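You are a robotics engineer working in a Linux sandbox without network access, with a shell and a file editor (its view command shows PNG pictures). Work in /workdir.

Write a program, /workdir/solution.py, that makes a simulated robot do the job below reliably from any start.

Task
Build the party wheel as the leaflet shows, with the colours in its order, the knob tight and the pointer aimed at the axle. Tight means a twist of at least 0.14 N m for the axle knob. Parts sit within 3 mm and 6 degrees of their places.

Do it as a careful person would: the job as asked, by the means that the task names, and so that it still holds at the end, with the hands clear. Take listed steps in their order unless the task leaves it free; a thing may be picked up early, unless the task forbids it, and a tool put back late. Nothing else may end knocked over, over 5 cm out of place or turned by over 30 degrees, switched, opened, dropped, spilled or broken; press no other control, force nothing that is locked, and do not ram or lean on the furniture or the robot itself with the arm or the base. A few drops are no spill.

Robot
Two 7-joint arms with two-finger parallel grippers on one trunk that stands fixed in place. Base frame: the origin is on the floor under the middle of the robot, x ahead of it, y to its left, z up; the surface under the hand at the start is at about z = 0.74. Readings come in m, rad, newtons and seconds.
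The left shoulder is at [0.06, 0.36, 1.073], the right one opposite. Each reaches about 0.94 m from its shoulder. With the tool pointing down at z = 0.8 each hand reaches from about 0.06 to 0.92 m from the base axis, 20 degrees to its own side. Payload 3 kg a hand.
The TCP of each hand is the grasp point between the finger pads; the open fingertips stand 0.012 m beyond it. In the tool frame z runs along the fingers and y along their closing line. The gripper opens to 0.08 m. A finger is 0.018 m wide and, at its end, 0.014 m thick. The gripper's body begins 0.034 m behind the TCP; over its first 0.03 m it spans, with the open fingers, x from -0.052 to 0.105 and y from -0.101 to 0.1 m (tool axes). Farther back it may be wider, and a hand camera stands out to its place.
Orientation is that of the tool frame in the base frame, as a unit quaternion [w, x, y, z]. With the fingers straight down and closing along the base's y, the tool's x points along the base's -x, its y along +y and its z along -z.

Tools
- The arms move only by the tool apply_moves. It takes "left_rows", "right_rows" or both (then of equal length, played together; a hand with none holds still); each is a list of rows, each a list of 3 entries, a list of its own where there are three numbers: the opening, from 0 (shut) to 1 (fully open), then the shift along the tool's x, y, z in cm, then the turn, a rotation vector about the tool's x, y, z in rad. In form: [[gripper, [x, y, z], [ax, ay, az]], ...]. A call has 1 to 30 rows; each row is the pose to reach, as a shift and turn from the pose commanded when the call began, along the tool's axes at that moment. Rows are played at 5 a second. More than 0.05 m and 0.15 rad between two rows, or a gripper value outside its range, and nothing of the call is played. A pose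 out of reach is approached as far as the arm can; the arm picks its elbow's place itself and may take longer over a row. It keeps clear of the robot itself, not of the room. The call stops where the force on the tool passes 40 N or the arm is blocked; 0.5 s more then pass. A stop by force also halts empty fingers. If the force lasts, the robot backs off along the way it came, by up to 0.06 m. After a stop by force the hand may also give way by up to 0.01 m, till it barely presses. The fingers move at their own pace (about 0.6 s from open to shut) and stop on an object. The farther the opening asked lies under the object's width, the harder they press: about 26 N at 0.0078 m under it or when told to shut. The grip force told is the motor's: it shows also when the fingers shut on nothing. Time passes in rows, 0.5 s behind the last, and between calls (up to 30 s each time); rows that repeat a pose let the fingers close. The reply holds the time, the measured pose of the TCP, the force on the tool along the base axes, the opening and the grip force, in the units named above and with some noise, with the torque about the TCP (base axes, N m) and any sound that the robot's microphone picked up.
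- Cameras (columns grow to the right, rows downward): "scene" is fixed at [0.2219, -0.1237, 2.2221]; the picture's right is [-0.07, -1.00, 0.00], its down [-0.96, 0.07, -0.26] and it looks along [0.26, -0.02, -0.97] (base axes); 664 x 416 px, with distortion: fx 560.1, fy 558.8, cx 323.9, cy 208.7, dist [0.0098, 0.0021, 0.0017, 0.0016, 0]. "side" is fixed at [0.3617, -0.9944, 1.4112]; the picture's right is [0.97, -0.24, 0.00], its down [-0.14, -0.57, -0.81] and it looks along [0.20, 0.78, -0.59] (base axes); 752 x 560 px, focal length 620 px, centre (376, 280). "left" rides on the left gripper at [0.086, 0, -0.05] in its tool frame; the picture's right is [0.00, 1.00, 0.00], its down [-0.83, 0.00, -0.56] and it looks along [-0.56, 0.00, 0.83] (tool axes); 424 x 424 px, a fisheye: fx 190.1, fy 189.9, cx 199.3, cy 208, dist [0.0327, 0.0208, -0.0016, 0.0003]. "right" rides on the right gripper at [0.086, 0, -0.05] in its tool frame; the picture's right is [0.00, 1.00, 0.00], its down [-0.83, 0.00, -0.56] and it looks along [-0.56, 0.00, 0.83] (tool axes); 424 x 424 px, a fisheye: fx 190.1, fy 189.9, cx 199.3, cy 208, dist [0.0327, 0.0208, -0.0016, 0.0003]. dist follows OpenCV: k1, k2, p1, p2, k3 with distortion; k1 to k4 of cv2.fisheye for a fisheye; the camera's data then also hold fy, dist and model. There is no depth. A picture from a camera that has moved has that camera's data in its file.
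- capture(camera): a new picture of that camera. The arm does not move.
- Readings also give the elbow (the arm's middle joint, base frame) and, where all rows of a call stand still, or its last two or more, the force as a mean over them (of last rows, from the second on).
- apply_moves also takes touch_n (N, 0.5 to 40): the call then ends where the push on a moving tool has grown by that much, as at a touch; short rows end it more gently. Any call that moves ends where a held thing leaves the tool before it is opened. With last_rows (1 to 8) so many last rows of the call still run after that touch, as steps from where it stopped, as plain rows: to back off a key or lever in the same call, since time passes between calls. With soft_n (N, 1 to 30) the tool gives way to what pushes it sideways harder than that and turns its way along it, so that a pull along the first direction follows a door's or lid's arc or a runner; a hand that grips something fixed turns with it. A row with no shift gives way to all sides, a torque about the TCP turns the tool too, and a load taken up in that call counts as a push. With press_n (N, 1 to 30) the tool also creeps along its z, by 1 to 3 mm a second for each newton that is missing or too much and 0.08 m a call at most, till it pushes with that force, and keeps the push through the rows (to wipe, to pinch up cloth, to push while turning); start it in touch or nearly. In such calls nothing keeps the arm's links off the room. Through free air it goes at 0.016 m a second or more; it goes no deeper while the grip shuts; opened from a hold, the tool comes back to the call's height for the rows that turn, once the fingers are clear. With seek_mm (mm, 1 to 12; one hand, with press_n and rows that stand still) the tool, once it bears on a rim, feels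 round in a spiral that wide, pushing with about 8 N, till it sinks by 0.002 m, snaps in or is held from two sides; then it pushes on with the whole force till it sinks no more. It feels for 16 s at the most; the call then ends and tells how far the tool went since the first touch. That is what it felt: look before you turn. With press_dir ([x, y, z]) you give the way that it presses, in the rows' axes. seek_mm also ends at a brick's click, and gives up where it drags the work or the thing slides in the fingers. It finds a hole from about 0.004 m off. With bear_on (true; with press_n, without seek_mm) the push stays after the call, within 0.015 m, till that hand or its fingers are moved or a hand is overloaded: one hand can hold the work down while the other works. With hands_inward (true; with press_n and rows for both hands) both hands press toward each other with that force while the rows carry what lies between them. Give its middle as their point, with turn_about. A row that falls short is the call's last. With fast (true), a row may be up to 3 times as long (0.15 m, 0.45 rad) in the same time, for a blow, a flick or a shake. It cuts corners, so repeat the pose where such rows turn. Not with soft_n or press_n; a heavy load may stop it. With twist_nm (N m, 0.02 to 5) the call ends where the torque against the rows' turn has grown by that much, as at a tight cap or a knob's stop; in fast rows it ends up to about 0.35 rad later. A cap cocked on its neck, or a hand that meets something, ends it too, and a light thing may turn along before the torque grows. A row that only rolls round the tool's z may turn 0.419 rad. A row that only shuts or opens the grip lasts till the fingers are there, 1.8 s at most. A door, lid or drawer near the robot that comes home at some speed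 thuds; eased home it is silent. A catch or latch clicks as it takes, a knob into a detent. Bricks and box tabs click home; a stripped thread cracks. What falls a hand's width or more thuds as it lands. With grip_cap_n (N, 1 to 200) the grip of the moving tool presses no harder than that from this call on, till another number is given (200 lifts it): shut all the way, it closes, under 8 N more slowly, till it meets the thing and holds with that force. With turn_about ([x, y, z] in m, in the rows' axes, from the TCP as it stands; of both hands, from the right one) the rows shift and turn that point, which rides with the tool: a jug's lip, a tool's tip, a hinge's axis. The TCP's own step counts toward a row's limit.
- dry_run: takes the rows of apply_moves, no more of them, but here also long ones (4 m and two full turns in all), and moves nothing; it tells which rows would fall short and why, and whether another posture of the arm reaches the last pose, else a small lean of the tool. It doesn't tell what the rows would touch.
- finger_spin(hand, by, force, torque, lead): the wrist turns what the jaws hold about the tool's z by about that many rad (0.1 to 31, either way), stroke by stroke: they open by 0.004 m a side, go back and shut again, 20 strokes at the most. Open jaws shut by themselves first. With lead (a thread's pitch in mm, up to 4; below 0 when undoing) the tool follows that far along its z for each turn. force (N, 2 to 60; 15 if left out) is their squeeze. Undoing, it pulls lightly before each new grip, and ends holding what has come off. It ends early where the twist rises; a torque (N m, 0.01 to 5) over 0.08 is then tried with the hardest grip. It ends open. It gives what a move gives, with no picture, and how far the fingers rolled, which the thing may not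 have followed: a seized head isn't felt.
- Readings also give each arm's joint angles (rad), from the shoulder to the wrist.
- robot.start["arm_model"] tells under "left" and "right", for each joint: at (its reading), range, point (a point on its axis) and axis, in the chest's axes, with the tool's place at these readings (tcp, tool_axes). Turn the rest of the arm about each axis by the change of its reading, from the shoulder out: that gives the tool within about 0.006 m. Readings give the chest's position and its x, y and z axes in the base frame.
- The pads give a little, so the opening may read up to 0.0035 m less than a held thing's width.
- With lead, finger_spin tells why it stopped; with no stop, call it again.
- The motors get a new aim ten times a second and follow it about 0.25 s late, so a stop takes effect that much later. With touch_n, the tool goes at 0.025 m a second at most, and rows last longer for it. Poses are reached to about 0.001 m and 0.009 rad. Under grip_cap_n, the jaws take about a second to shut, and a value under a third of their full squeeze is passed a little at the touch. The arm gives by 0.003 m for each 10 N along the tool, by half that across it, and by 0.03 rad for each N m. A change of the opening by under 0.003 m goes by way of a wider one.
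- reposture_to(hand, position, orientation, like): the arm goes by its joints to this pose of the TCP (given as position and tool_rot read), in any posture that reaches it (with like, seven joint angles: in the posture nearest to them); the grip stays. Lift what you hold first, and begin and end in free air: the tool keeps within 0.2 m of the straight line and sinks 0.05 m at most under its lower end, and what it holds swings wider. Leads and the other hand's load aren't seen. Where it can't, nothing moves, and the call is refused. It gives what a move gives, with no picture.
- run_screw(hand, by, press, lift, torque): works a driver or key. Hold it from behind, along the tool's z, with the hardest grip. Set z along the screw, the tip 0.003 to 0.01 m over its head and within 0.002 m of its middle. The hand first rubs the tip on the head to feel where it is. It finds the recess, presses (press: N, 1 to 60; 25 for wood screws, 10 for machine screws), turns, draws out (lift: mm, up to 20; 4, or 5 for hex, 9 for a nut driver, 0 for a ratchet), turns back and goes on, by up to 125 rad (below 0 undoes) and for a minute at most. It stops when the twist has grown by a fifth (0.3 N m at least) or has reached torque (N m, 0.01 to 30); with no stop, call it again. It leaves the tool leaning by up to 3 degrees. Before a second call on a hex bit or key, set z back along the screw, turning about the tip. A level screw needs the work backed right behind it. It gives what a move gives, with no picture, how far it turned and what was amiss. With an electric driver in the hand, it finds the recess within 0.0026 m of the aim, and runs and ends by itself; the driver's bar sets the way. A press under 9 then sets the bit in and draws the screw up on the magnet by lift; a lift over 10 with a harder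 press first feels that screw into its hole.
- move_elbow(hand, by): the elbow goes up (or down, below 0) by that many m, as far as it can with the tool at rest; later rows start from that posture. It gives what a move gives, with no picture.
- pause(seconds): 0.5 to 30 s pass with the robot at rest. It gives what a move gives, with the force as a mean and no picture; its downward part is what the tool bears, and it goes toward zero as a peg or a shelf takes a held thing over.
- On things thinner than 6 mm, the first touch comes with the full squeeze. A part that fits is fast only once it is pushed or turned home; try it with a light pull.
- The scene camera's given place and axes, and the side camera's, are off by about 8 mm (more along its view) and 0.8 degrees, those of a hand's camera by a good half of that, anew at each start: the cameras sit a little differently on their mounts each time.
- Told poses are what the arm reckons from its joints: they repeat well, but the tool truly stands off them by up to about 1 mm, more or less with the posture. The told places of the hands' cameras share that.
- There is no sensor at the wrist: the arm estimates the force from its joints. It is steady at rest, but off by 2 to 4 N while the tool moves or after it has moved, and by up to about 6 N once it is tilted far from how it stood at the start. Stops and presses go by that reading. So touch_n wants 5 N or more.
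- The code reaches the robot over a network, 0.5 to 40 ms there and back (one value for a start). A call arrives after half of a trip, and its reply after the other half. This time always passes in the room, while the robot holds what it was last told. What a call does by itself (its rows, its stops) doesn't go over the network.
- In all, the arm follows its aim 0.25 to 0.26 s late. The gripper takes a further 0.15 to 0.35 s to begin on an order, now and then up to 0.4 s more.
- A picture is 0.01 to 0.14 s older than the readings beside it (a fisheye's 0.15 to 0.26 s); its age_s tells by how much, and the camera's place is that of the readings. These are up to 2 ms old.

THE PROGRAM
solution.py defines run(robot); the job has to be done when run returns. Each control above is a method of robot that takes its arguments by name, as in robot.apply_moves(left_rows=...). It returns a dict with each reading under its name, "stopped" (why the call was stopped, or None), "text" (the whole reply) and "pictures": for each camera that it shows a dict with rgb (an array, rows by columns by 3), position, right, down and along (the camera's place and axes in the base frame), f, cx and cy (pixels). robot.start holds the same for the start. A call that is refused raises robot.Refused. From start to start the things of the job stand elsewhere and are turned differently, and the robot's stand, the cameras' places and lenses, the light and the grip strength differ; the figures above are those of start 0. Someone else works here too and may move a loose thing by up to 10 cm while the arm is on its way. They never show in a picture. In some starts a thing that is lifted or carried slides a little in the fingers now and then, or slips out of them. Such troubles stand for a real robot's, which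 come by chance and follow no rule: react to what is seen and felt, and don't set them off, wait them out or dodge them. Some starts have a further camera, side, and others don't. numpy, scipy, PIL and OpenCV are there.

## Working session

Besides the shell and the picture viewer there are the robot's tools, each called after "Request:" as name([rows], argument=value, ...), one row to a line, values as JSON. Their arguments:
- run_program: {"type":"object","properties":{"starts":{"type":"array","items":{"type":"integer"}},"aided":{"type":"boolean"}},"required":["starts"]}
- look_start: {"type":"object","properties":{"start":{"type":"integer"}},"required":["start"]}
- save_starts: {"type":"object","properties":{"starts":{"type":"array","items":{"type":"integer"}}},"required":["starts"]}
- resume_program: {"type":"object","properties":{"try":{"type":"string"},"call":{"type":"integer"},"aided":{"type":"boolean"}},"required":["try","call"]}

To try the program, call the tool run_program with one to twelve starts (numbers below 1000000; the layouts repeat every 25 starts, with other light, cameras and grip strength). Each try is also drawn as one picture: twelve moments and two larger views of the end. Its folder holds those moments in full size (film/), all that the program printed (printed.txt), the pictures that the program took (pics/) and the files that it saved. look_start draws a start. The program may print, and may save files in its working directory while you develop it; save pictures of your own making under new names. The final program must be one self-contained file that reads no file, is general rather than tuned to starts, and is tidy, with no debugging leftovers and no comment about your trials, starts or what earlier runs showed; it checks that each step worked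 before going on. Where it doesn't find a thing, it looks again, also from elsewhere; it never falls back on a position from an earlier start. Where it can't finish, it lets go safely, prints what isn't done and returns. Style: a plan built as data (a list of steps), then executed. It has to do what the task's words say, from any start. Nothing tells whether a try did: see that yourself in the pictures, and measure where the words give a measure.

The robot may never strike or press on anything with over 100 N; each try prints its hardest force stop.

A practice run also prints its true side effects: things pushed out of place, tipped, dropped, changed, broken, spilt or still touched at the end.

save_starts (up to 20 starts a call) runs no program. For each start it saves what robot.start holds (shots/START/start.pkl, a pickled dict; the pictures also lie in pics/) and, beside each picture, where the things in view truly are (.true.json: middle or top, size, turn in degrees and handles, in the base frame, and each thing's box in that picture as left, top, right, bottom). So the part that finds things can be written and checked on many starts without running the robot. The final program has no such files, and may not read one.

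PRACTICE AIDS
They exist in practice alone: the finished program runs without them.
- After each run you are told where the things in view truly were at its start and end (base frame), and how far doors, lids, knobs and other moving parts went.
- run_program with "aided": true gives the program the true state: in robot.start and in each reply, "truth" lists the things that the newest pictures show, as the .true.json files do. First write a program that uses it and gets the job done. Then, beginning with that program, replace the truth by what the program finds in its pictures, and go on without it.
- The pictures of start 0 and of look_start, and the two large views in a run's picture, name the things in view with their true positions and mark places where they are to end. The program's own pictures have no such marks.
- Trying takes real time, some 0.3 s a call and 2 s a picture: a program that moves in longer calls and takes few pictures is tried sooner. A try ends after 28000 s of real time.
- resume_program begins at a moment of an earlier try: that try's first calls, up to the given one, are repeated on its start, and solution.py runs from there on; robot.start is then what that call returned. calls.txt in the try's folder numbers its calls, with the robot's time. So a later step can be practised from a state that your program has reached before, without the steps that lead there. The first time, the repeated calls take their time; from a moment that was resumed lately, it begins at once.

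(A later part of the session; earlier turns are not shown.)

```bash
cd /workdir && cat src/g_build.py src/h_run.py
```

```text
# ---------------------------------------------------------------- doing the job

SURVEY_HEIGHT = TABLE_Z + 0.2
SURVEY = {"left": [(0.5, 0.13), (0.76, 0.13), (0.78, 0.38), (0.5, 0.38)],
          "right": [(0.5, -0.13), (0.76, -0.13), (0.78, -0.38), (0.74, -0.63), (0.5, -0.63), (0.5, -0.38)]}
PARK = {"left": shift(0.45, 0.44, 1.03) @ DOWN, "right": shift(0.44, -0.62, 1.03) @ DOWN}
CARRY_HEIGHT = TABLE_Z + 0.102
RELAY_COST = {PEG: 12, POST: 8}
THREAD_PITCH, TIGHT = 1.0, 0.22
SPARE_TRIES = 7

# How far a thing may go aside, sag and tip between the pads.
JUST_TAKEN, CARRIED, KNOCKED = (2 * MM, 0.5 * MM, 0.01), (0.4 * MM, 7 * MM, 0.15), (2 * MM, 7 * MM, 0.2)


@dataclass
class Step:
    """A step of the leaflet. `seats` gives each part's possible poses in the frame of the thing named as base.

    Heights over the seat: at `entry` the part meets its mate, at `let_go` it is let go, below `loose_from` it
    slides home by itself, and `thread` is the way that it is screwed down. `dodge` keeps it off its neighbours on
    the way down, and `draw_back` sets a mate upright that has play; both go along the seat's x.
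    """
    title: str
    base: str
    seats: dict
    entry: float
    let_go: float = 0.0
    dodge: float = 0.0
    thread: float = 0.0
    loose_from: float = 0.0
    draw_back: float = 0.0


class Builder:
    """The two hands, what they know of the table, and the skills that the steps need."""

    def __init__(self, robot):
        readings = dict(robot.start)
        self.hands = [Hand(robot, readings, name) for name in ("left", "right")]
        self.world = World()
        self.grasp = None
        self.busy = None
        self.failures = []

    # ---- moving and looking

    def other(self, hand):
        return self.hands[self.hands[0] is hand]

    def nearer(self, T):
        return self.hands[int(T[1, 3] < 0.05)]

    def room(self, but=None):
        """The things on the table. A hand that holds something may come a little closer to its limits."""
        return Room(self.world.bodies(but=but), LEEWAY if self.grasp else 0.0)

    def load(self, hand):
        """What a hand holds, as a list of model and pose in the tool's frame."""
        return [(self.grasp.thing.model, inv(self.grasp.grip))] if self.grasp and self.grasp.hand is hand else []

    def go(self, hand, goal):
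        other = self.other(hand)
        room = Room(self.world.bodies() + other.body(other.tool) + other.fingers(other.tool, other.opening))
        hand.move(*room.way(hand, goal, self.load(hand)))

    def park(self, hand):
        if np.linalg.norm((hand.tool - PARK[hand.name])[:3, 3]) > 0.02:
            self.go(hand, PARK[hand.name])

    def travel(self, hand, goal):
        self.park(self.other(hand))
        self.busy = hand
        self.go(hand, goal)

    def look(self, hand, exact=()):
        view, other = hand.look(), self.other(hand)
        screens = [(model, h.tool @ S) for h in self.hands for model, S in self.load(h)] + other.body(other.tool)
        self.world.track(view, exact, screens)
        return view

    def look_at(self, hand, T, roll, height=0.2, back=0.0, exact=()):
        """Look at a place from above, with the hand drawn back toward its camera's side."""
        room, position = self.room(), np.array([*T[:2, 3], TABLE_Z + height])
        position += back * hand.join([*position, 0, 0, roll])[:3, 0]
        for _ in range(20):
            tool = hand.join([*position, 0, 0, roll])
            if (hand.slack(tool) > 0.04 and position[0] > 0.3
                    and room.clearance(hand.body(tool) + hand.fingers(tool, FULL_WIDTH)) > 0.025):
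                break
            position[:2] += 0.02 * unit(np.array([0.5, 0.2 * hand.side]) - position[:2])
        hand.opening = FULL_WIDTH
        self.travel(hand, tool)
        return self.look(hand, exact)

    # ---- getting to know the table

    def survey(self):
        views = {hand: [] for hand in self.hands}
        for hand in self.hands:
            hand.opening = FULL_WIDTH
            for x, y in SURVEY[hand.name]:
                self.travel(hand, shift(x, y, SURVEY_HEIGHT) @ DOWN)
                views[hand].append(hand.look())
        return views

    def get_ready(self):
        """Find the cameras' true places and the things, and read the leaflet. Returns the order of the colours."""
        views = self.survey()
        for hand in self.hands:
            hand.mount = mount_by_fingers(views[hand])
        seen = sum(views.values(), [])
        self.world.table = find_table(seen)
        landmarks = [self.world["plinth"], self.world["disc"]]
        self.world.find(landmarks, seen)
        self.find_lost(landmarks)
        for hand in self.hands:
            hand.mount = mount_by_landmarks(views[hand], landmarks)
        self.world.find(self.world.things, seen)
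        self.find_lost([self.world["leaflet"]])
        for roll in (-0.8, -1.4, -0.2, None):
            order = self.world.colour_order(seen)
            if order or roll is None:
                break
            seen = [self.look_at(self.hands[1], self.world["leaflet"].pose @ shift(-0.1, -0.12), roll)]
        if not order:
            raise Trouble("the leaflet can't be read")
        return order

    def find_lost(self, things):
        """Look for those of the things that are lost."""
        for thing in things:
            searches, tried = self.searches(thing), []
            while thing.lost:
                views, area = next(searches, (None, None))
                if views is None:
                    raise DeadEnd(f"the {thing.name} is not to be found")
                self.world.find([thing], views, area, PLAIN if thing.model in GRIPS else FOUND)
                if thing.lost and thing.model in GRIPS and len(views) > 1:
                    self.follow_leads(thing, views, area, tried)

    def searches(self, thing):
        """Ever more views, each time with the area to search: where a thing was last, the wheel, the whole table."""
        world, views = self.world, []
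        if thing.place is not None:
            last = thing.pose
            for rolls in ((-0.8,), (-2.4, 1.0)):
                views += [self.look_at(self.nearer(last), last, roll, back=0.03) for roll in rolls]
                yield views, world.around(last, 0.22)
        for height, back in ((0.15, 0.16), (0.13, 0.23)):
            if thing.place is not None and not world["plinth"].lost:
                axle = world["plinth"].pose @ shift(AXLE_X * MM)
                views += [self.look_at(self.hands[1], axle, roll, height, back) for roll in np.linspace(2.4, -2.4, 6)]
                yield views, world.around(axle, 0.25)
            views += sum(self.survey().values(), [])
            yield views, world.table
            views = []

    def follow_leads(self, thing, views, area, tried):
        """Look closely, from three sides, at the places where a lost thing may lie, until it shows plainly."""
        for T in self.world.leads(thing, views, area)[:3]:
            middle = pose(centre_of(thing.model, T))
            if any(np.linalg.norm((middle - other)[:3, 3]) < 8 * MM for other in tried):
                continue
            tried.append(middle)
            height = middle[2, 3] - TABLE_Z + 0.09
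            close = [self.look_at(self.nearer(T), middle, roll, height) for roll in (1.0, -0.7, -2.4)]
            value, T = self.world.weigh(thing, T, close + views)
            if value > PROOF:
                thing.settle(T)
                return

    # ---- choosing

    def seats(self, step, thing):
        """The seats, in the frame of the step's base, that are still free for a thing."""
        base = self.world[step.base]
        taken = [other.place for other in self.world.things if other.fitted and other.name == thing.name]
        return [S for S in step.seats[thing.name] if all(apart(S, T) > 0.01 for T in taken)], base

    def goals(self, step, thing):
        seats, base = self.seats(step, thing)
        return Goals([shift(z=step.let_go) @ base.pose @ S for S in seats], self.room(thing), straight=step.thread > 0)

    def choose(self, step, things):
        """The easiest way to fit one of the things, or else to bring it to a better place: (act, grasp, goal)."""
        base = self.world[step.base]
        things = sorted(things, key=lambda thing: (thing.pose[2, 3] < TABLE_Z + 0.01,
                                                   apart(thing.pose, base.pose) - (tilt_of(thing.pose) > 1)))
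        options = ((self.transfers, self.fit_in, RELAY_COST.get(things[0].model, 6)),
                   (self.relays, self.relay, np.inf),
                   (self.transfers, self.fit_in, np.inf),
                   (self.tows, self.tow, np.inf),
                   (self.hauls, self.haul, np.inf))
        for (listing, act, limit), thing in itertools.product(options, things):
            ways = [way for way in listing(step, thing) if way[0] < limit and not self.has_failed(way[1])]
            for _, grasp, goal in ways[:8]:
                if self.can_carry(grasp, goal):
                    return act, grasp, goal
        things[0].lost = True
        raise Trouble(f"no hand can bring the {things[0].name} to its place")

    def has_failed(self, grasp):
        """Whether the fingers have twice failed to take a thing with about this pose of the hand."""
        steps = [inv(tool) @ grasp.thing.pose @ grasp.grip for tool in self.failures]
        return sum(np.linalg.norm(S[:3, 3]) < 0.012 and np.linalg.norm(turn_of(S)) < 0.4 for S in steps) > 1

    def can_carry(self, grasp, goal):
        start, end = grasp.thing.pose @ grasp.grip, goal @ grasp.grip
        self.park(self.other(grasp.hand))
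        return grasp.hand.reaches(HOVER @ start, start, HOVER @ start, HOVER @ end, end)

    def transfers(self, step, thing):
        """Ways to bring a thing straight to a seat."""
        return self.goals(step, thing).transfers(grasps(thing, thing.pose, self.hands, self.room(thing)))

    def tows(self, _, thing):
        return tows(thing, self.hands, self.room(thing))

    def hauls(self, _, thing):
        world = self.world
        if not world["disc"].fitted:
            return []
        wheel = [world["plinth"], world["disc"]]
        wheel += [part for part in world.things if part.fitted and part not in wheel]
        handle = next(world[name] for name in ("knob", "washer", "disc") if world[name].fitted)
        others = [(other.model, other.pose) for other in world.standing() if other not in wheel and other is not thing]
        return hauls(thing, handle, wheel, others, self.hands)

    def relays(self, step, thing):
        """Ways to put a thing down where it can be taken and fitted with ease."""
        room, goals, options = self.room(thing), self.goals(step, thing), []
        picks = grasps(thing, thing.pose, self.hands, room)
        between = pose((thing.pose[:3, 3] + goals.poses[0][:3, 3]) / 2)
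        for spot, (rest, turns) in itertools.product(free_spots(thing.model, room, between, 4), thing.kind.rests):
            for poses in [[spot @ turn @ rest] for turn in ANY_TURN[::3]] if turns else [spot @ np.array(ANY_TURN)]:
                there = Goals(poses, room).transfers(picks, 0)[:1]
                onward = there and goals.transfers(grasps(thing, poses[0], self.hands, room), 0)[:1]
                if onward:
                    cost, grasp, goal = there[0]
                    options.append((cost + 2 * onward[0][0], grasp, goal))
        return sorted(options, key=lambda option: option[0])

    # ---- handling

    def approach(self, grasp):
        """Bring a hand over a thing and look. Returns False if it isn't where the grasp was chosen for."""
        thing, hand, expected = grasp.thing, grasp.hand, grasp.thing.pose
        hand.opening = grasp.opening
        self.travel(hand, HOVER @ expected @ grasp.grip)
        self.look(hand, [thing, thing.base])
        room = Room(self.world.bodies(but=thing), LEEWAY / 2)
        return (not thing.lost and apart(expected, thing.pose) < 0.008
                and np.linalg.norm(turn_of(inv(expected) @ thing.pose)) < 0.3
                and room.strain(hand, thing.pose @ grasp.grip, grasp.opening) < np.inf)

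    def tow(self, _, grasp, goal):
        """Draw a thing over the table with a fingertip."""
        thing, hand, tool = grasp.thing, grasp.hand, grasp.thing.pose @ grasp.grip
        hand.move(shift(z=0.008) @ tool, stride=0.02)
        if hand.feel(shift(z=-3 * MM) @ tool, 6) > 8 * MM:
            self.failures.append(tool)
            raise Trouble(f"the finger met something on its way to the {thing.name}")
        start = hand.tool
        for share in (0.25, 0.5, 0.75, 1):
            station = pose(share * (goal - thing.pose)[:3, 3] + (hand.tool - start)[2, 3] * UP) @ start
            hand.play(hand.route([station], 0.005), press_n=8, press_dir=(-hand.tool[2, :3]).tolist())
            if hand.tool[2, 3] < start[2, 3] - 4 * MM:
                break
        thing.settle(hand.tool @ inv(grasp.grip))
        thing.lost = True
        hand.move(HOVER @ hand.tool, stride=0.017)

    def haul(self, _, grasp, goal):
        """Slide the wheel over the table by a part on its axle."""
        hand, plinth, way = grasp.hand, self.world["plinth"], pose((goal - grasp.thing.pose)[:3, 3])
        self.close_on(grasp)
        start = hand.tool
        hand.play(hand.route([way @ start], 0.005))
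        plinth.pose = pose((hand.tool - start)[:3, 3] * (1, 1, 0)) @ plinth.pose
        hand.grip(grasp.opening)
        hand.move(HOVER @ hand.tool, stride=0.017)
        self.look_at(hand, grasp.thing.pose, hand.split(hand.tool)[5])

    def relay(self, _, grasp, goal):
        """Take a thing and put it down in a better place."""
        self.pick(grasp)
        self.set_down(goal)

    def close_on(self, grasp):
        """Lower the fingers round a thing and shut them."""
        thing, hand, tool = grasp.thing, grasp.hand, grasp.thing.pose @ grasp.grip
        hand.move(shift(z=0.035) @ tool)
        if grasp.play < PLAY:
            hand.aim(shift(z=0.025) @ tool)
        if hand.feel(tool, 10, 0.005) < 2.5 * MM:
            hand.grip(0)
            if -4 * MM < hand.width - grasp.width < 2.5 * MM:
                return
            hand.grip(grasp.opening)
        self.failures.append(tool)
        thing.lost = not thing.fitted
        raise Trouble(f"the fingers did not close on the {thing.name} as they should")

    def pick(self, grasp):
        """Take a thing and lift it. The pads set it square between them."""
        thing, hand, tool = grasp.thing, grasp.hand, grasp.thing.pose @ grasp.grip
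        self.close_on(grasp)
        axes = thing.pose[:3, :2] @ circle(1, 24 if len(GRIPS[thing.model][1]) > 4 else 4).T
        square = swung(inv(tool)[:3, :3] @ axes[:, (tool[:3, 1] @ axes).argmax()], np.array([0, 1, 0]))
        grasp.grip = grasp.grip @ inv(square) @ pose((inv(tool) @ hand.tool)[:3, 3] * (1, 0, 1))
        self.grasp, thing.held = grasp, True
        at_rest = thing.base or np.allclose(thing.pose, thing.kind.at_rest(thing.pose), atol=0.002)
        self.measure_hold(hand.look(), JUST_TAKEN if at_rest else KNOCKED)
        grasp.taken = grasp.grip
        hand.move(HOVER @ tool, stride=0.017)
        self.check_hold()

    def check_hold(self):
        """Make sure that the thing is still between the fingers."""
        grasp = self.grasp
        if grasp.hand.width < grasp.width - 5 * MM:
            thing, self.grasp = grasp.thing, None
            thing.settle(grasp.hand.tool @ inv(grasp.grip))
            thing.lost = True
            raise Trouble(f"the {thing.name} slipped out of the fingers")

    def measure_hold(self, view, play=CARRIED):
        """See how the thing sits between the fingers. Returns how far its foot is from where it was thought to be."""
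        thing, before = self.grasp.thing, view.tool @ inv(self.grasp.grip)
        now = in_fingers(thing.kind, before, view, play, self.world.alike(thing) if thing.model is PEG else [])
        self.grasp.grip = inv(now) @ view.tool
        return np.linalg.norm((now - before)[:3, 3])

    def lower(self, T, force, extra=0.0):
        """Lower the held thing until it touches. Returns how far above this pose that is."""
        grasp, tool = self.grasp, T @ self.grasp.grip
        grasp.hand.feel(shift(z=-max(0, grasp.sag(T)) - extra) @ tool, force)
        return grasp.hand.tool[2, 3] - tool[2, 3]

    def let_go(self, T, base=None):
        grasp, hand = self.grasp, self.grasp.hand
        hand.grip(grasp.opening)
        self.grasp = None
        grasp.thing.settle(T, base)
        hand.move(HOVER @ hand.tool, stride=0.017)

    def set_down(self, goal=None):
        """Put the held thing on the table, at a goal or wherever there is room."""
        grasp, hand, room = self.grasp, self.grasp.hand, self.room()
        if goal is None:
            spots = free_spots(grasp.thing.model, room, hand.tool, 8)
            goals = Goals([spot @ turn @ rest for spot in spots for turn in ANY_TURN[::2]
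                           for rest, _ in grasp.thing.kind.rests], room)
            ranked = goals.ranked(grasp)
            if not ranked:
                raise Trouble(f"there is no room to put the {grasp.thing.name} down")
            goal = goals.poses[ranked[0][1]]
        self.travel(hand, HOVER @ goal @ grasp.grip)
        self.check_hold()
        self.measure_hold(self.look(hand))
        hand.move(shift(z=0.015) @ goal @ grasp.grip)
        self.lower(goal, 5, 2 * MM)
        self.let_go(goal)

    def bring(self, step):
        """Carry the held thing over a seat and down to just above its mate. Returns the seat."""
        grasp, hand, thing = self.grasp, self.grasp.hand, self.grasp.thing
        seats, base = self.seats(step, thing)
        wheel = [self.world["plinth"], self.world["disc"], base]
        for _ in range(4):
            ranked = self.goals(step, thing).ranked(grasp)
            if not ranked:
                break
            seat, before = seats[ranked[0][1]], base.pose
            thing.aim, dodged = before @ seat, seat @ shift(step.dodge)
            height = max(CARRY_HEIGHT - (before @ seat)[2, 3], step.entry + 0.015)
            self.travel(hand, shift(z=height) @ before @ dodged @ grasp.grip)
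            self.check_hold()
            if thing.model is DISC:
                self.watch(self.other(hand), base)
            self.measure_hold(self.look(hand, wheel))
            if base.lost:
                break
            if apart(before @ seat, base.pose @ seat) < 0.008:
                hand.feel(shift(z=step.entry + 4 * MM) @ base.pose @ dodged @ grasp.grip, 8, 0.005)
                self.check_hold()
                if self.measure_hold(self.look(hand, wheel)) < 2 * MM:
                    return seat
        raise Trouble(f"the {thing.name} can't be brought to its place")

    def watch(self, hand, thing):
        """Let the free hand look at a thing from the side."""
        hand.opening = FULL_WIDTH
        x, y = thing.pose[:2, 3]
        self.go(hand, shift(x, y + 0.3 * hand.side, TABLE_Z + 0.22) @ spin(-hand.side * np.pi / 2) @ DOWN @ pitch(-0.3))
        self.look(hand)
        self.park(hand)

    def insert(self, step, seat):
        """Lower the held thing into its seat. Returns whether it went all the way."""
        grasp, hand, goal = self.grasp, self.grasp.hand, self.world[step.base].pose @ seat
        hand.aim(shift(z=step.entry + 3 * MM) @ goal @ grasp.grip)
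        goal = shift(z=step.let_go + step.thread) @ goal
        if self.lower(goal, 6, 2 * MM) > 3 * MM:
            hand.play([hand.tool] * 2, press_n=6, seek_mm=3, press_dir=(-hand.tool[2, :3]).tolist())
            self.check_hold()
            found = pose((hand.tool - goal @ grasp.grip)[:3, 3] * (1, 1, 0)) @ goal
            if self.lower(found, 6, 2 * MM) > max(3 * MM, step.loose_from - grasp.sag(goal)):
                return False
            self.measure_hold(hand.look())
        self.check_hold()
        return tilt_of(hand.tool @ inv(grasp.grip)) < 0.22

    def screw(self, step):
        """Turn the knob until it has gone down its thread and stays put under the twist asked for."""
        hand, turned, stops = self.grasp.hand, 0.0, 0
        needed = 2 * np.pi * step.thread / (THREAD_PITCH * MM)
        for _ in range(10):
            reply = hand.call("finger_spin", hand=hand.name, by=25, lead=THREAD_PITCH, torque=TIGHT)
            turned += abs(reply["fingers rolled"])
            stops = stops + 1 if "torque" in (reply["stopped"] or "") else 0
            if stops > 1 and abs(reply["fingers rolled"]) < 0.8 or turned > 2 * needed:
                break
        if stops > 1 and turned < needed / 2:
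            hand.call("finger_spin", hand=hand.name, by=-turned - 3, lead=-THREAD_PITCH)
        return stops > 1 and turned > needed / 2

    def fit_in(self, step, grasp, _):
        """Take a thing, bring it to a seat, fit it there and check that it sits."""
        hand, thing = grasp.hand, grasp.thing
        self.pick(grasp)
        for _ in range(2):
            seat = self.bring(step)
            if self.insert(step, seat):
                break
            hand.move(shift(z=step.entry + 0.02) @ hand.tool, stride=0.01)
            self.check_hold()
            self.measure_hold(self.look(hand), KNOCKED)
        else:
            raise Trouble(f"the {thing.name} does not go in")
        tight = step.thread > 0 and self.screw(step)
        if thing.model is DISC:
            seat = step.seats["disc"][0]
        sits = self.leave(step, seat)
        if not sits and step.draw_back and self.take_again(grasp):
            sits = self.leave(step, seat)
        if not (tight if step.thread else sits):
            thing.fitted, thing.lost = False, True
            raise Trouble(f"the {thing.name} does not sit right")

    def leave(self, step, seat):
        """Let go of a thing in its seat; returns whether it sits. A mate that has play is first drawn upright."""
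        grasp, hand, base = self.grasp, self.grasp.hand, self.world[step.base]
        if step.draw_back:
            way = (base.pose @ seat @ shift(-step.draw_back) @ grasp.grip - hand.tool)[:3, 3]
            hand.move(pose(way * (1, 1, 0)) @ hand.tool, stride=0.001)
        self.let_go(base.pose @ seat, base)
        grasp.thing.fitted = True
        return self.sits(grasp.thing, hand)

    def take_again(self, grasp):
        """Grip a thing that shows close to its seat, without lifting it. Returns whether it was there."""
        thing, hand = grasp.thing, grasp.hand
        hand.opening = grasp.opening
        self.travel(hand, HOVER @ thing.pose @ grasp.grip)
        finding = examine(thing.kind, thing.pose, [self.look(hand)], self.world.bodies(thing.pose, thing), 6 * MM)
        if finding.score > SURE:
            thing.pose, thing.fitted = finding.pose, False
            self.close_on(grasp)
            self.grasp, thing.held = grasp, True
        return thing.held

    def sits(self, thing, hand):
        """Whether a thing shows in its seat; in doubt the hand looks from more sides."""
        wheel, views, roll = [self.world["plinth"], self.world["disc"]], [], hand.split(hand.tool)[5]
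        for turn in (0, 1.3, 2.2):
            views.append(self.look_at(hand, thing.pose, roll - turn * np.sign(roll), thing.pose[2, 3] - TABLE_Z + 0.09)
                         if turn else self.look(hand, wheel))
            if self.world.shows(thing, views, FOUND if turn else SURE):
                return True
        return False

    def has_slid_home(self, step, thing):
        """Whether a thing that came down on its mate has slid into its seat by itself; it then counts as fitted."""
        found, base, hand = thing.pose, self.world[step.base], self.nearer(thing.pose)
        if thing.aim is not None and apart(found, thing.aim) < 3 * MM:
            thing.settle(base.pose @ step.seats[thing.name][0], base)
            self.look_at(hand, thing.pose, -0.7, 0.13)
            thing.fitted = self.sits(thing, hand)
            if not thing.fitted:
                thing.settle(found)
        return thing.fitted

    def recover(self):
        """After a trouble: put down what is held, and lift the hand clear."""
        hand = self.busy
        if self.grasp:
            self.check_hold()
        if hand and hand.tool[2, 3] < CARRY_HEIGHT + 0.04:
            hand.move(HOVER @ hand.tool, stride=0.017)
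        if self.grasp:
            self.set_down()

    def carry_out(self, step):
        """Fit all parts of a step, with a few tries to spare."""
        things, last = [thing for thing in self.world.things if thing.name in step.seats], None
        base = self.world[step.base]
        for _ in range(2 * len(things) + SPARE_TRIES):
            loose = [thing for thing in things if not thing.fitted]
            if not loose:
                return
            try:
                if last:
                    self.recover()
                last = None
                self.find_lost([base, *loose])
                if step.let_go and self.has_slid_home(step, loose[0]):
                    continue
                act, grasp, goal = self.choose(step, loose)
                if grasp.thing.model is DISC and not grasp.thing.fitted:
                    self.look_at(grasp.hand, base.pose, 0, 0.12, exact=[base])
                if self.approach(grasp):
                    act(step, grasp, goal)
            except DeadEnd:
                raise
            except Trouble as trouble:
                print(f"{step.title}: {trouble}")
                last = trouble
        if not all(thing.fitted for thing in things):
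            raise Trouble(str(last or "the parts keep moving"))


# ---------------------------------------------------------------- the plan

def build_plan(colour_order):
    """The leaflet's steps, in its order."""
    def on_axle(height, turns):
        return [shift(AXLE_X * MM, 0, height * MM) @ turn for turn in turns]

    def on_hub(height):
        return [shift(z=height * MM) @ turn for turn in ANY_TURN]

    pockets = {f"{colour} wedge": [sixth @ spin(np.pi / 6) @ shift(POCKET_RADIUS * MM, 0, 9 * MM)]
               for colour, sixth in zip(colour_order, SIXTHS)}
    bushes = [sixth @ shift(BUSH_RADIUS * MM, 0, 9.5 * MM) @ turn for sixth in SIXTHS for turn in ANY_TURN]
    socket = [shift(SOCKET_X * MM, 0, 18 * MM) @ turn for turn in ANY_TURN[::6]]
    return [
        Step("ring onto the axle", "plinth", {"ring": on_axle(18, ANY_TURN)}, entry=63 * MM, let_go=20 * MM),
        Step("disc onto the axle", "plinth", {"disc": on_axle(28, SIXTHS)}, entry=53 * MM),
        Step("wedges into the disc", "disc", pockets, entry=7 * MM, dodge=3 * MM),
        Step("pegs into the rim", "disc", {"peg": bushes}, entry=11.5 * MM, loose_from=8 * MM),
        Step("washer onto the axle", "disc", {"washer": on_hub(36)}, entry=17 * MM),
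        Step("knob screwed tight", "disc", {"knob": on_hub(45)}, entry=8 * MM, thread=6 * MM),
        Step("post into the socket", "plinth", {"post": socket}, entry=14 * MM),
        Step("pointer onto the post", "plinth", {"pointer": [shift(SOCKET_X * MM, 0, 75.5 * MM) @ spin(np.pi)]},
             entry=12.5 * MM, draw_back=MM),
    ]


def run(robot):
    builder = Builder(robot)
    remaining = ["finding the parts", "all steps of the leaflet"]
    try:
        plan = build_plan(builder.get_ready())
        for k, step in enumerate(plan):
            remaining = [later.title for later in plan[k:]]
            builder.carry_out(step)
        print("The party wheel is built.")
    except Trouble as trouble:
        print(f"Stopped: {trouble}. Not done: {'; '.join(remaining)}.")
    for act in (builder.recover, *(partial(builder.park, hand) for hand in builder.hands)):
        try:
            act()
        except Trouble as trouble:
            print(f"While clearing the hands: {trouble}")
```

```bash
cd /workdir && cat src/d_find.py; cat q22.py; cat xlog.py
```

```text
# ---------------------------------------------------------------- finding things

# Levels of a finding's score, of a fallen thing's plainness, and of how well a place is in sight.
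TRACE, FOUND, SURE, PLAIN = 0.07, 0.2, 0.3, 0.42
LEAD, PROOF = 0.22, 0.38
IN_SIGHT, CLOSE_UP = 0.3, 0.85
FAIR_SHARE = 0.35

BRASS = (Colour((28, 70), (0.6, 1), (0.15, 9)), Colour((35, 70), (0.15, 1), (0.5, 9)))
DARK_BRASS = (Colour((28, 41.5), (0.55, 1), (0.15, 9)),)
WOOD = (Colour((29.8, 38), (0.44, 0.76), (0.28, 1)),)
BLACK = (Colour(saturation=(0, 0.42), value=(0, 0.3)), Colour(saturation=(0, 0.2), value=(0, 0.42)))
WEDGE_COLOURS = {"red": (Colour((-12, 15), (0.22, 1), (0.33, 9)),),
                 "orange": (Colour((16, 27), (0.5, 1), (0.45, 9)), Colour((16, 31), (0.36, 1), (0.7, 9))),
                 "yellow": (Colour((42, 58), (0.35, 1), (0.42, 9)),),
                 "green": (Colour((110, 155), (0.18, 1), (0.3, 9)),),
                 "blue": (Colour((205, 235), (0.18, 1), (0.25, 9)),),
                 "purple": (Colour((255, 300), (0.14, 1), (0.25, 9)),)}


@dataclass(eq=False)
class Kind:
    """What a thing looks like. `rests` are the ways it can lie, each with the range of turns that look different."""
    model: Model
    colours: tuple
    rests: list

    def coloured(self, hsv):
        return np.any([colour.holds(hsv) for colour in self.colours], axis=0)

    def unlike_yellow(self):
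        """The same kind, less the hues that a peg shares with the yellow wedge."""
        return replace(self, colours=DARK_BRASS) if self.model is PEG else self

    def nearest_rest(self, T):
        return min(self.rests, key=lambda rest: abs(tilt_of(rest[0]) - tilt_of(T)))

    def turns(self, T):
        """The range of turns that look different when the thing lies as in this pose."""
        return self.nearest_rest(T)[1]

    def at_rest(self, T):
        """The pose on the table that is nearest to this one."""
        rest, middle = self.nearest_rest(T)[0], pose(centre_of(self.model, T))
        axis = UP if tilt_of(rest) < 0.1 else unit(T[:3, 2] * (1, 1, 0))
        T = middle @ swung(T[:3, 2], axis) @ inv(middle) @ T
        if tilt_of(rest) > 0.1:
            T = T @ spin(-wrap(np.arctan2(T[2, 0], T[2, 1]), np.pi / 2))
        return shift(z=TABLE_Z - moved(T, self.model.corners)[:, 2].min()) @ T


def upright(turns, first=0):
    return [(spin(np.radians(first)), np.radians(turns))]


def lying(half_width, middle):
    return [(shift(z=half_width * MM) @ pitch(np.pi / 2) @ shift(z=-middle * MM), 2 * np.pi)]


KINDS = {
    "leaflet": Kind(LEAFLET, (Colour(saturation=(0, 0.2), value=(0.4, 9)),), upright(90, first=-45)),
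    "plinth": Kind(PLINTH, (Colour((95, 155), (0.12, 1), (0.12, 0.65)),), upright(360)),
    "disc": Kind(DISC, (Colour((15, 100), (0, 0.3), (0.45, 9)),), upright(60)),
    "rack": Kind(RACK, WOOD, upright(180)),
    **{f"{name} wedge": Kind(WEDGE, colours, upright(360)) for name, colours in WEDGE_COLOURS.items()},
    "stand": Kind(STAND, WOOD, upright(90)),
    "pointer": Kind(POINTER, BLACK, upright(360)),
    "knob": Kind(KNOB, BLACK, upright(0)),
    "washer": Kind(WASHER, (Colour(saturation=(0, 0.26), value=(0.25, 9)),), upright(0)),
    "ring": Kind(RING, BRASS, upright(0)),
    "post": Kind(POST, WOOD, upright(90) + lying(7.7, 35)),
    "peg": Kind(PEG, BRASS, upright(0) + lying(5.8, 19)),
}


def centre_of(model, T):
    return moved(T, model.solids[0].middle)


def radius_of(model, T):
    """How far a model's main body spreads, seen from above."""
    return np.linalg.norm((moved(T, model.solids[0].corners) - centre_of(model, T))[:, :2], axis=1).max()


def proposals(kind, rest, views, masks, area, floor):
    """Poses, best first, at which the pictures show a patch of the kind's colour and footprint on the table."""
    middle, radius = centre_of(kind.model, rest), radius_of(kind.model, rest)
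    body = moved(rest, kind.model.solids[0].corners) - middle
    cell = max(2 * MM, radius / 20)
    xs, ys = (np.arange(low - radius, high + radius, cell) for low, high in area.T)
    ground = np.dstack([*np.meshgrid(xs, ys), np.full((len(ys), len(xs)), floor + middle[2])])
    total, weight = 0, 0.03
    for view, mask in zip(views, masks):
        detail, pixels = view.detail(ground)
        detail = detail * sample(mask, pixels)
        total, weight = total + detail * sample(kind.coloured(view.hsv).astype(np.float32), pixels), weight + detail
    coloured = (total / weight).astype(np.float32)
    half = int(radius / cell) + 4
    yaws = np.arange(0, max(kind.turns(rest), 0.01) - 1e-6, np.radians(7.5))
    scores = []
    for yaw in yaws:
        inner = np.zeros((2 * half + 1,) * 2, np.float32)
        outline = moved(spin(yaw), body)[:, :2] / cell + half
        cv2.fillConvexPoly(inner, cv2.convexHull((outline * 16).astype(np.int32)), 1, shift=4)
        outer = cv2.dilate(inner, np.ones((7, 7))) - cv2.dilate(inner, np.ones((3, 3)))
        scores.append(cv2.filter2D(coloured, -1, inner / inner.sum() - 0.9 * outer / outer.sum()))
    best, turn = np.max(scores, axis=0), np.argmax(scores, axis=0)
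    best *= ((ground[..., :2] > area[0]) & (ground[..., :2] < area[1])).all(2)
    peaks = np.argwhere((best == ndimage.maximum_filter(best, 7)) & (best > max(0.08, 0.25 * best.max())))
    return [shift(xs[i], ys[j], floor) @ spin(yaws[turn[j, i]]) @ shift(-middle[0], -middle[1]) @ rest
            for j, i in peaks[np.argsort(-best[tuple(peaks.T)])]]


def best_views(model, T, views, count=3):
    """The views that show a model best, with a weight for each."""
    corners = moved(T, model.corners[::max(1, len(model.corners) // 24)])
    details = np.array([view.detail(corners)[0].mean() for view in views])
    order = [i for i in np.argsort(-details)[:count] if details[i] > max(0.02, 0.25 * details.max())]
    return [views[i] for i in order], np.sqrt(details[order])


def fit(model, T, views, screens, spread, reaches=(4, 2.5, 1.5, 1.5), frame=None, most=250):
    """Refine a pose by the edges; `spread` is the doubt of a shift and a turn, at the model's middle or in a frame."""
    middle, spread = pose(centre_of(model, T)) if frame is None else frame, np.asarray(spread, float)
    cameras = [inv(view.camera) for view in views]
    hiding = [[(m, C @ S) for m, S in view.fingers() + list(screens)] for view, C in zip(views, cameras)]

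    def posed(x):
        full = np.zeros(6)
        full[spread > 0] = x
        return middle @ pose(full[:3], full[3:]) @ inv(middle) @ T

    x, supports = adjust(lambda x: [(view, model, C @ posed(x), H, most) for view, C, H in zip(views, cameras, hiding)],
                         spread[spread > 0], reaches)
    return posed(x), np.array(supports)


def sweep(model, T, views, weights, screens, offsets, yaws=(0,), slants=((0, 0, 0),), pivot=None):
    """Of a pose turned by each yaw, slanted and shifted by each offset, the one that the edges bear out best."""
    middle, tried = pose(centre_of(model, T) if pivot is None else pivot), []
    for yaw, slant in itertools.product(yaws, slants):
        turned = middle @ pose(turn=slant) @ spin(yaw) @ inv(middle) @ T
        found = [search(view, model, turned, offsets, view.fingers() + screens) for view in views]
        support = sum(weight * share * support for weight, (support, share) in zip(weights, found))
        tried.append((support.max(), pose(offsets[support.argmax()]) @ turned))
    return max(tried, key=lambda t: t[0])[1]


def best_turn(model, T, view, screens, reach, pivot):
    """A pose turned round a point as the picture bears out best; no turn is preferred."""
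    def turned(yaw):
        return pose(pivot) @ spin(yaw) @ pose(-pivot) @ T

    def merit(yaw):
        return search(view, model, turned(yaw), grid(0, 1), screens, 300)[0][0] - 0.04 * min(abs(yaw) / 0.05, 1)

    return turned(max(np.linspace(-reach, reach, 49), key=merit))


def evidence(kind, T, view, offsets, screens, alike, sideways=1.0):
    """How well edges and colour bear out a pose moved by each offset, and the share of the edges that counts.

    Edges in front of the bodies that look `alike` don't count, upright ones in the picture only by `sideways`.
    """
    camera = inv(view.camera)
    sight = Sight(view, kind.model, camera @ T, [(model, camera @ S) for model, S in view.fingers() + screens], 200)
    at, normals = sight.lines(camera @ T)
    outside, coloured = view.mask([(kind.model, T)]), kind.coloured(view.hsv).astype(np.float32)
    outward = sample(outside, at + 3 * normals) - sample(outside, at - 3 * normals)
    at = view.lens(moved(camera @ T, sight.points) + (offsets @ camera[:3, :3].T)[:, None])
    contrast = outward * (sample(coloured, at - 2 * normals) - sample(coloured, at + 2 * normals))
    weight = sight.weight * (sideways + (1 - sideways) * np.abs(normals[:, 1]))
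    counts = sample(view.mask(alike), at) * weight / (weight.sum() + 1e-9)
    return (counts * (sight.agreement(at, normals) + 0.4 * contrast)).sum(1), counts.sum(1)


def plainness(kind, T, views, screens, alike):
    """How well a pose is borne out by the views that show it best. It takes two, and the poorest counts most."""
    values = []
    for view in best_views(kind.model, T, views, 4)[0]:
        support, counted = evidence(kind, T, view, grid(MM, MM), screens, alike)
        if counted.mean() * search(view, kind.model, T, grid(0, 1), view.fingers() + screens)[1] > 0.35:
            values.append((support / (counted + 1e-9)).max())
    return (min(values) + np.mean(values)) / 2 if len(values) > 1 else 0.0


def in_fingers(kind, T, view, play, alike):
    """The pose of a held thing that may have gone aside, sagged and tipped between the pads by about `play`."""
    (aside, sag, tip), tried = play, []
    frame = pose(view.tool[:3, 3]) @ spin(np.arctan2(-view.tool[0, 1], view.tool[1, 1]))
    steps = np.array(list(itertools.product(aside * np.linspace(-2.5, 2.5, 7), [0], sag * np.linspace(-2.5, 2.5, 51))))
    offsets = steps @ frame[:3, :3].T
    for angle in tip * np.linspace(-2.5, 2.5, 11):
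        tipped = frame @ pitch(angle) @ inv(frame) @ T
        support, counted = evidence(kind, tipped, view, offsets, [], alike, 0.13)
        change = np.minimum(np.linalg.norm(steps, axis=1) / (2.5 * MM) + abs(angle) / 0.1, 1)
        merit = support - 0.5 * counted - 0.13 * change - 0.02 * ((steps[:, 0] / aside) ** 2 + (angle / tip) ** 2)
        tried.append((merit.max(), pose(offsets[merit.argmax()]) @ tipped))
    spread = (min(aside, MM), 0.7 * MM, min(sag, 0.7 * MM), 0, min(tip, 0.015), 0.01 if kind.turns(T) else 0)
    fitted, support = fit(kind.model, max(tried, key=lambda t: t[0])[1], [view], [], spread, (2.5, 1.5, 1.5), frame)
    return fitted if support[0] > TRACE else T


def colour_share(kind, T, view, screens):
    """The share of the thing's main body, as far as it is in sight, that shows in its colour."""
    body = kind.model.solids[0]
    picks = np.random.default_rng(0).integers(len(body.corners), size=(3, 80))
    points = moved(T, body.middle + 0.9 * (body.corners[picks].mean(0) - body.middle))
    detail, pixels = view.detail(points)
    seen = detail > 0
    for model, S in screens:
        seen &= ~model.hides(moved(inv(S), points), moved(inv(S), view.camera[:3, 3]))
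    return ((kind.coloured(sample(view.hsv, pixels)) & seen).sum() + FAIR_SHARE) / (seen.sum() + 1)


@dataclass
class Finding:
    """A pose, how well edges and colour bear it out (0 to 1), and how well the place was in sight."""
    pose: np.ndarray
    score: float = 0.0
    sight: float = 0.0
    edges: float = 0.0

    @property
    def certainty(self):
        return self.score * min(1.0, self.sight / 0.55)


def examine(kind, T, views, screens, doubt=None):
    """Look for a thing within `doubt` of a pose, on the same level; with no doubt given, the pose is a rough guess."""
    model, radius, turns = kind.model, radius_of(kind.model, T), kind.turns(T)
    views, weights = best_views(model, T, views)
    if not views:
        return Finding(T)
    if doubt is None:
        doubt, step = max(9 * MM, radius / 7), min(0.2, max(0.04, 4 * MM / radius))
        yaws = np.arange(-turns / 2, turns / 2 + 1e-6, step)
        T = sweep(model, T, views[:2], weights, screens, grid(doubt, doubt / 6), yaws)
        if radius > 0.08:
            T = fit(model, T, views, screens, (doubt, doubt, 0, 0, 0, 0.05), (8, 6, 4, 2.5))[0]
            slides = np.arange(-radius, radius, 1.5 * MM)[:, None] / 2
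            T = sweep(model, T, views, weights, screens, np.r_[slides * T[:3, 0], slides * T[:3, 1]])
        doubt = 3 * MM
    swing = min(0.2, doubt / radius) if turns else 0
    T = sweep(model, T, views, weights, screens, grid(doubt, max(MM, doubt / 7)), sorted({-swing, 0, swing}))
    T, supports = fit(model, T, views, screens, (doubt, doubt, 0, 0, 0, swing), (3, 2, 1.5, 1.5))
    colours = [colour_share(kind, T, view, screens) for view in views]
    shares = np.array([search(view, model, T, grid(0, 1), view.fingers() + screens)[1] for view in views])
    sight = weights * shares + 1e-9
    edges = np.average(supports, weights=sight) * min(1.0, 3 * shares.max())
    return Finding(T, edges * min(1.0, np.average(colours, weights=sight) / FAIR_SHARE), sight.max(), edges)


def fit_fallen(kind, T, views, screens):
    """The pose of a thing near a rough guess; it may lie higher or lower, and aslant."""
    model, turns = kind.model, kind.turns(T)
    views, weights = best_views(model, T, views, 4)
    if len(views) < 2:
        return T
    ways = level(np.r_[[(0, 0)], circle(1, 6)], 0)
    rounds = [(12 * MM, np.arange(-turns / 2, turns / 2 + 1e-6, 0.2), ways[:1]),
              (9 * MM, (-0.2, 0, 0.2), np.r_[0.25 * ways, 0.5 * ways[1:]]),
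              (4 * MM, (-0.08, 0, 0.08), 0.12 * ways)]
    for reach, yaws, slants in rounds:
        T = sweep(model, T, views, weights, screens, grid(reach, reach / 4, axes=3), yaws if turns else (0,), slants)
    return fit(model, T, views, screens, (3 * MM, 3 * MM, 3 * MM, 0.1, 0.1, 0.1), (3, 2, 1.5, 1.5))[0]


def find_table(views):
    """The low and high corner of the table's top, less a narrow border."""
    slides = np.outer(np.arange(-0.2, 0.2, 0.002), (0, 1, 0))
    T = sweep(TABLE, shift(0.7, -0.1, TABLE_Z), views, np.ones(len(views)), [], slides)
    return T[:2, 3] + np.outer((-1, 1), TABLE.corners.max(0)[:2] - 0.015)


def mount_by_fingers(views):
    """Where a camera sits on its hand, from where the fingers show. The views are told of it."""
    view, offsets = views[0], grid(16 * MM, 1.5 * MM, axes=3)
    support = sum(search(view, model, T, offsets)[0] for model, T in view.fingers())
    rough = pose(-offsets[support.argmax()] @ view.tool[:3, :3]) @ view.mount
    fingers = finger_poses(view.width)
    x, _ = adjust(lambda x: [(view, FINGER, inv(pose(x) @ rough) @ F, ()) for F in fingers], [2 * MM] * 3)
    for view in views:
        view.mount = pose(x) @ rough
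    return view.mount


def mount_by_landmarks(views, things):
    """A camera's place and turn on its hand, from the fingers and from large things seen in several views."""
    shown = [(view, k) for view in views for k, thing in enumerate(things)
             if examine(thing.kind, thing.pose, [view], [], 4 * MM).score > 0.3]

    def scene(x):
        mount = views[0].mount @ pose(x[:3], x[3:6])
        poses = [shift(*y[:2]) @ thing.pose @ spin(y[2]) for thing, y in zip(things, x[6:].reshape(-1, 3))]
        fingers = [(FINGER, inv(mount) @ F) for F in finger_poses(views[0].width)]
        return ([(view, model, F, ()) for view in views[:2] for model, F in fingers]
                + [(view, things[k].model, inv(view.tool @ mount) @ poses[k], fingers) for view, k in shown])

    x, _ = adjust(scene, [2 * MM] * 3 + [0.008] * 3 + [3 * MM, 3 * MM, 0.03] * len(things))
    mount = views[0].mount @ pose(x[:3], x[3:6])
    for view in views:
        view.mount = mount
    return mount
from dev import *
import time,sys
def run(r,s,name,ns,aim=None):
    P=pickle.load(open(f'/workdir/runs/{r:03d}_start{s}/looks.pkl','rb')); M={p['cam']:p['mount'] for p in P}
    for a,b in ns:
        V=[]
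        for p in P:
            if a<=p['n']<=b: v=View(p,p['width'],M[p['cam']]); v.rec=p; V.append(v)
        W=world_at(V[-1]); t=[t for t in W.things if t.name==name and not t.fitted and t.lost][0]
        t.aim=aim(W) if aim else None
        R=[]; w=W.weigh
        def weigh(*a):
            r=w(*a); R.append(r); return r
        W.weigh=weigh; t0=time.time(); W.leads(t,V,W.around(t.pose,0.25))
        print(s,name,a,len(V),'%.0fs'%(time.time()-t0),[('%.2f'%v,(1000*(centre_of(t.model,T)-TABLE_Z*UP)).round(1).tolist(),round(np.degrees(tilt_of(T)))) for v,T in sorted(R,key=lambda r:-r[0])[:3]],flush=True)
if sys.argv[1]=='a':
    run(27,214,'ring',[(33,39),(33,51)],lambda W:W['plinth'].pose@shift(AXLE_X*MM,0,.018))
    run(22,162,'peg',[(300,305),(306,319)])
    run(22,153,'pointer',[(374,379),(374,391)],lambda W:W['plinth'].pose@shift(SOCKET_X*MM,0,.0755)@spin(np.pi))
    run(22,153,'pointer',[(374,379),(374,391)])
    run(25,153,'pointer',[(381,387),(403,409)])
else:
    run(24,162,'peg',[(325,332),(345,349),(367,373),(391,397),(439,444),(445,462),(463,468),(602,607)])


# ================================================================ practice logging
import pickle, traceback, builtins
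np.set_printoptions(suppress=True,precision=1,linewidth=220)
DET=open('detail.txt','w'); LOOKS=[]; ST=dict(n=0,t=0,truth=[],pic=None,B=None)
NAME={'plinth':'wheel plinth','disc':'wheel disc','ring':'bearing ring','washer':'hub washer','peg':'wheel peg','post':'pointer post','knob':'axle knob'}
T0=[time.time()]; LIMIT=[2100]
def note(*a): builtins.print(f"[{ST['n']} {ST['t']:.0f}s]",*a,file=DET,flush=True)
def print(*a): builtins.print(f"[{ST['n']} {ST['t']:.0f}s]",*a); note('PRINT',*a)
_call=Hand.call
def call(self,control,**k):
    ST['n']+=1
    if time.time()-T0[0]>LIMIT[0]: raise SystemError('real-time limit')
    r=_call(self,control,**k); ST['t']=r.get('time',ST['t'])
    if 'truth' in r: ST['truth']=r['truth']
    if control=='capture': ST['pic']=r['pictures'][self.name]
    elif control=='dry_run':
        if 'fall short' in r['text']: note('    dry',r['text'][:260].replace('\n',' | '))
    else:
        rows=k.get(self.name+'_rows',[]); extra=[l for l in r['text'].split('\n') if not l.startswith(('left_','right_','chest','time','stops so far','left joints','right joints'))]
        note('    ',self.name[0],control if control!='apply_moves' else len(rows),{a:b for a,b in k.items() if 'rows' not in a and a!='hand'} or '',1000*(self.tool[:3,3]-TABLE_Z*UP),'F',self.reading('contact_force'),'w %.1f'%(1000*self.width),'q',np.degrees(self.reading('joint angles')).round().astype(int),' | '.join(extra)[:300])
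    return r
Hand.call=call
def mid(t,T): return moved(T,(t.model.corners.min(0)+t.model.corners.max(0))/2)
def verr(t,T=None):
    T=t.pose if T is None else T
    c=[x for x in ST['truth'] if x['name']==NAME.get(t.name,t.name)]
    if not c: return ''
    x=min(c,key=lambda x:np.linalg.norm(mid(t,T)-x['centre'])); return f"err{1000*(mid(t,T)-x['centre'])} tilt {x['tilt']}"
def snap(W): return [(t.name,None if t.place is None else t.pose.copy(),t.lost,t.held,t.fitted,t.base and t.base.name) for t in W.things]
_hl=Hand.look
def hl(self):
    v=_hl(self); B=ST['B']; g=B.grasp
    LOOKS.append(dict(ST['pic'],n=ST['n'],cam=self.name,width=self.width,mount=self.mount,truth=ST['truth'],world=snap(B.world),table=B.world.table,held=g and (g.thing.name,g.hand.name,g.grip.copy())))
    return v
Hand.look=hl
def wrapm(cls,name,after=None,before=None):
    f=getattr(cls,name)
    def g(self,*a,**k):
        b=before(self,*a,**k) if before else None
        r=f(self,*a,**k)
        if after: after(self,r,b,*a,**k)
        return r
    setattr(cls,name,g)
def after_look(B,v,b,hand,exact=()):
    ch=[]
    for t,o in zip(B.world.things,b):
        if t.place is None or o[1] is None or t.held: continue
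        d=apart(t.pose,o[1])
        if t in exact or (d>0.003 and t.base is None) or t.lost!=o[2]: ch.append(f"{t.name} s{SC.get(t,-1):.2f} d{1000*d:.1f}/{np.degrees(wrap(yaw_of(t.pose)-yaw_of(o[1]))):.1f}{' LOST' if t.lost else ''} {verr(t)}")
        if d>0.02 and t.base is None: print('moved',t.name,round(1000*d),verr(t))
    note('  look',hand.name,'; '.join(ch))
SC={}
_ex=World.track
def track(self,view,exact=(),screens=()):
    SC.clear(); global examine
    e=examine
    def ex(kind,T,*a,**k):
        r=e(kind,T,*a,**k)
        for t in self.things:
            if t.kind is kind and t.place is not None and np.allclose(t.pose,T): SC.setdefault(t,r.score)
        return r
    examine=ex
    try: return _ex(self,view,exact,screens)
    finally: examine=e
World.track=track
wrapm(Builder,'look',after_look,lambda B,*a,**k: snap(B.world))
def after_choose(B,r,b,*a):
    act,g,goal=r
    note('CHOOSE',act.__name__,g.thing.name,g.hand.name,'at',1000*(g.thing.pose[:3,3]-TABLE_Z*UP),'lean %.0f roll %.0f cost %.1f slack %.3f'%(np.degrees(np.arcsin((g.thing.pose@g.grip)[2,0])),np.degrees(ROLL_MIDDLE+g.hand.split(g.thing.pose@g.grip)[5]),g.cost,g.hand.slack(g.thing.pose@g.grip)),'to',1000*goal[:2,3])
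    if act.__name__ in('tow','haul'): print(act.__name__,g.thing.name)
wrapm(Builder,'choose',after_choose)
wrapm(Builder,'find_lost',lambda B,r,b,T: [print('found',t.name,1000*(t.pose[:3,3]-TABLE_Z*UP),'tilt %.0f'%np.degrees(tilt_of(t.pose)),verr(t)) for t in b if ST['n']>23],lambda B,T:[t for t in T if t.lost])
def after_weigh(W,r,b,t,T,V):
    if r[0]>0.2: note('  weigh',t.name,len(V),'%.2f'%r[0],1000*(centre_of(t.model,r[1])-TABLE_Z*UP),'tilt %.0f'%np.degrees(tilt_of(r[1])),verr(t,r[1]))
wrapm(World,'weigh',after_weigh)
def after_hold(B,r,b,*a):
    if r>0.002 and a[1:]!=(JUST_TAKEN,): print('slid',B.grasp.thing.name,'%.1f'%(1000*r),verr(B.grasp.thing,B.grasp.hand.tool@inv(B.grasp.grip)),'vs %.0f'%np.degrees(tilt_of(B.grasp.hand.tool@inv(B.grasp.grip))))
    g=B.grasp; D=b@inv(g.grip); D=inv(b)@g.grip; A,C=inv(b),inv(g.grip); m=g.thing.model.solids[0].middle
    note('  hold',g.thing.name,'J' if a[1:]==(JUST_TAKEN,) else 'K' if a[1:]==(KNOCKED,) else 'C',1000*(moved(C,m)-moved(A,m)),np.degrees(turn_of(C@inv(A))),verr(g.thing,g.hand.tool@C),'vs %.0f'%np.degrees(tilt_of(g.hand.tool@C)))
wrapm(Builder,'measure_hold',after_hold,lambda B,*a: B.grasp.grip.copy())
_si=Builder.sits
def si(B,t,hand):
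    global examine
    e=examine; R=[]
    def ex(kind,T,V,S,doubt=None):
        r=e(kind,T,V,S,doubt)
        if kind is t.kind and doubt in (MM,5*MM) and np.allclose(T,t.pose): R.append('%.2f/%.1f'%(r.score,1000*apart(r.pose,T)))
        return r
    examine=ex
    try: r=_si(B,t,hand)
    finally: examine=e
    note('  SITS',t.name,r,' '.join(R),verr(t))
    if len(R)>2: print('sits',t.name,r,' '.join(R),verr(t))
    return r
Builder.sits=si
wrapm(Builder,'insert',lambda B,r,b,*a: note('  insert',r))
def after_ready(B,r,b):
    note('ready',r,[(h.name,1000*(inv(NOMINAL_MOUNT)@h.mount)[:3,3],np.degrees(turn_of(inv(NOMINAL_MOUNT)@h.mount)).round(2).tolist()) for h in B.hands],'lost',[t.name for t in B.world.things if t.lost])
wrapm(Builder,'get_ready',after_ready)
wrapm(Builder,'__init__',lambda B,*a: ST.update(B=B))
_run=run
def run(robot):
    t0=time.process_time(); T0[0]=time.time()
    try: _run(robot)
    except Exception:
        print(traceback.format_exc()[-1200:])
    finally:
        print('cpu',round(time.process_time()-t0)); pickle.dump(LOOKS,open('looks.pkl','wb'))
```

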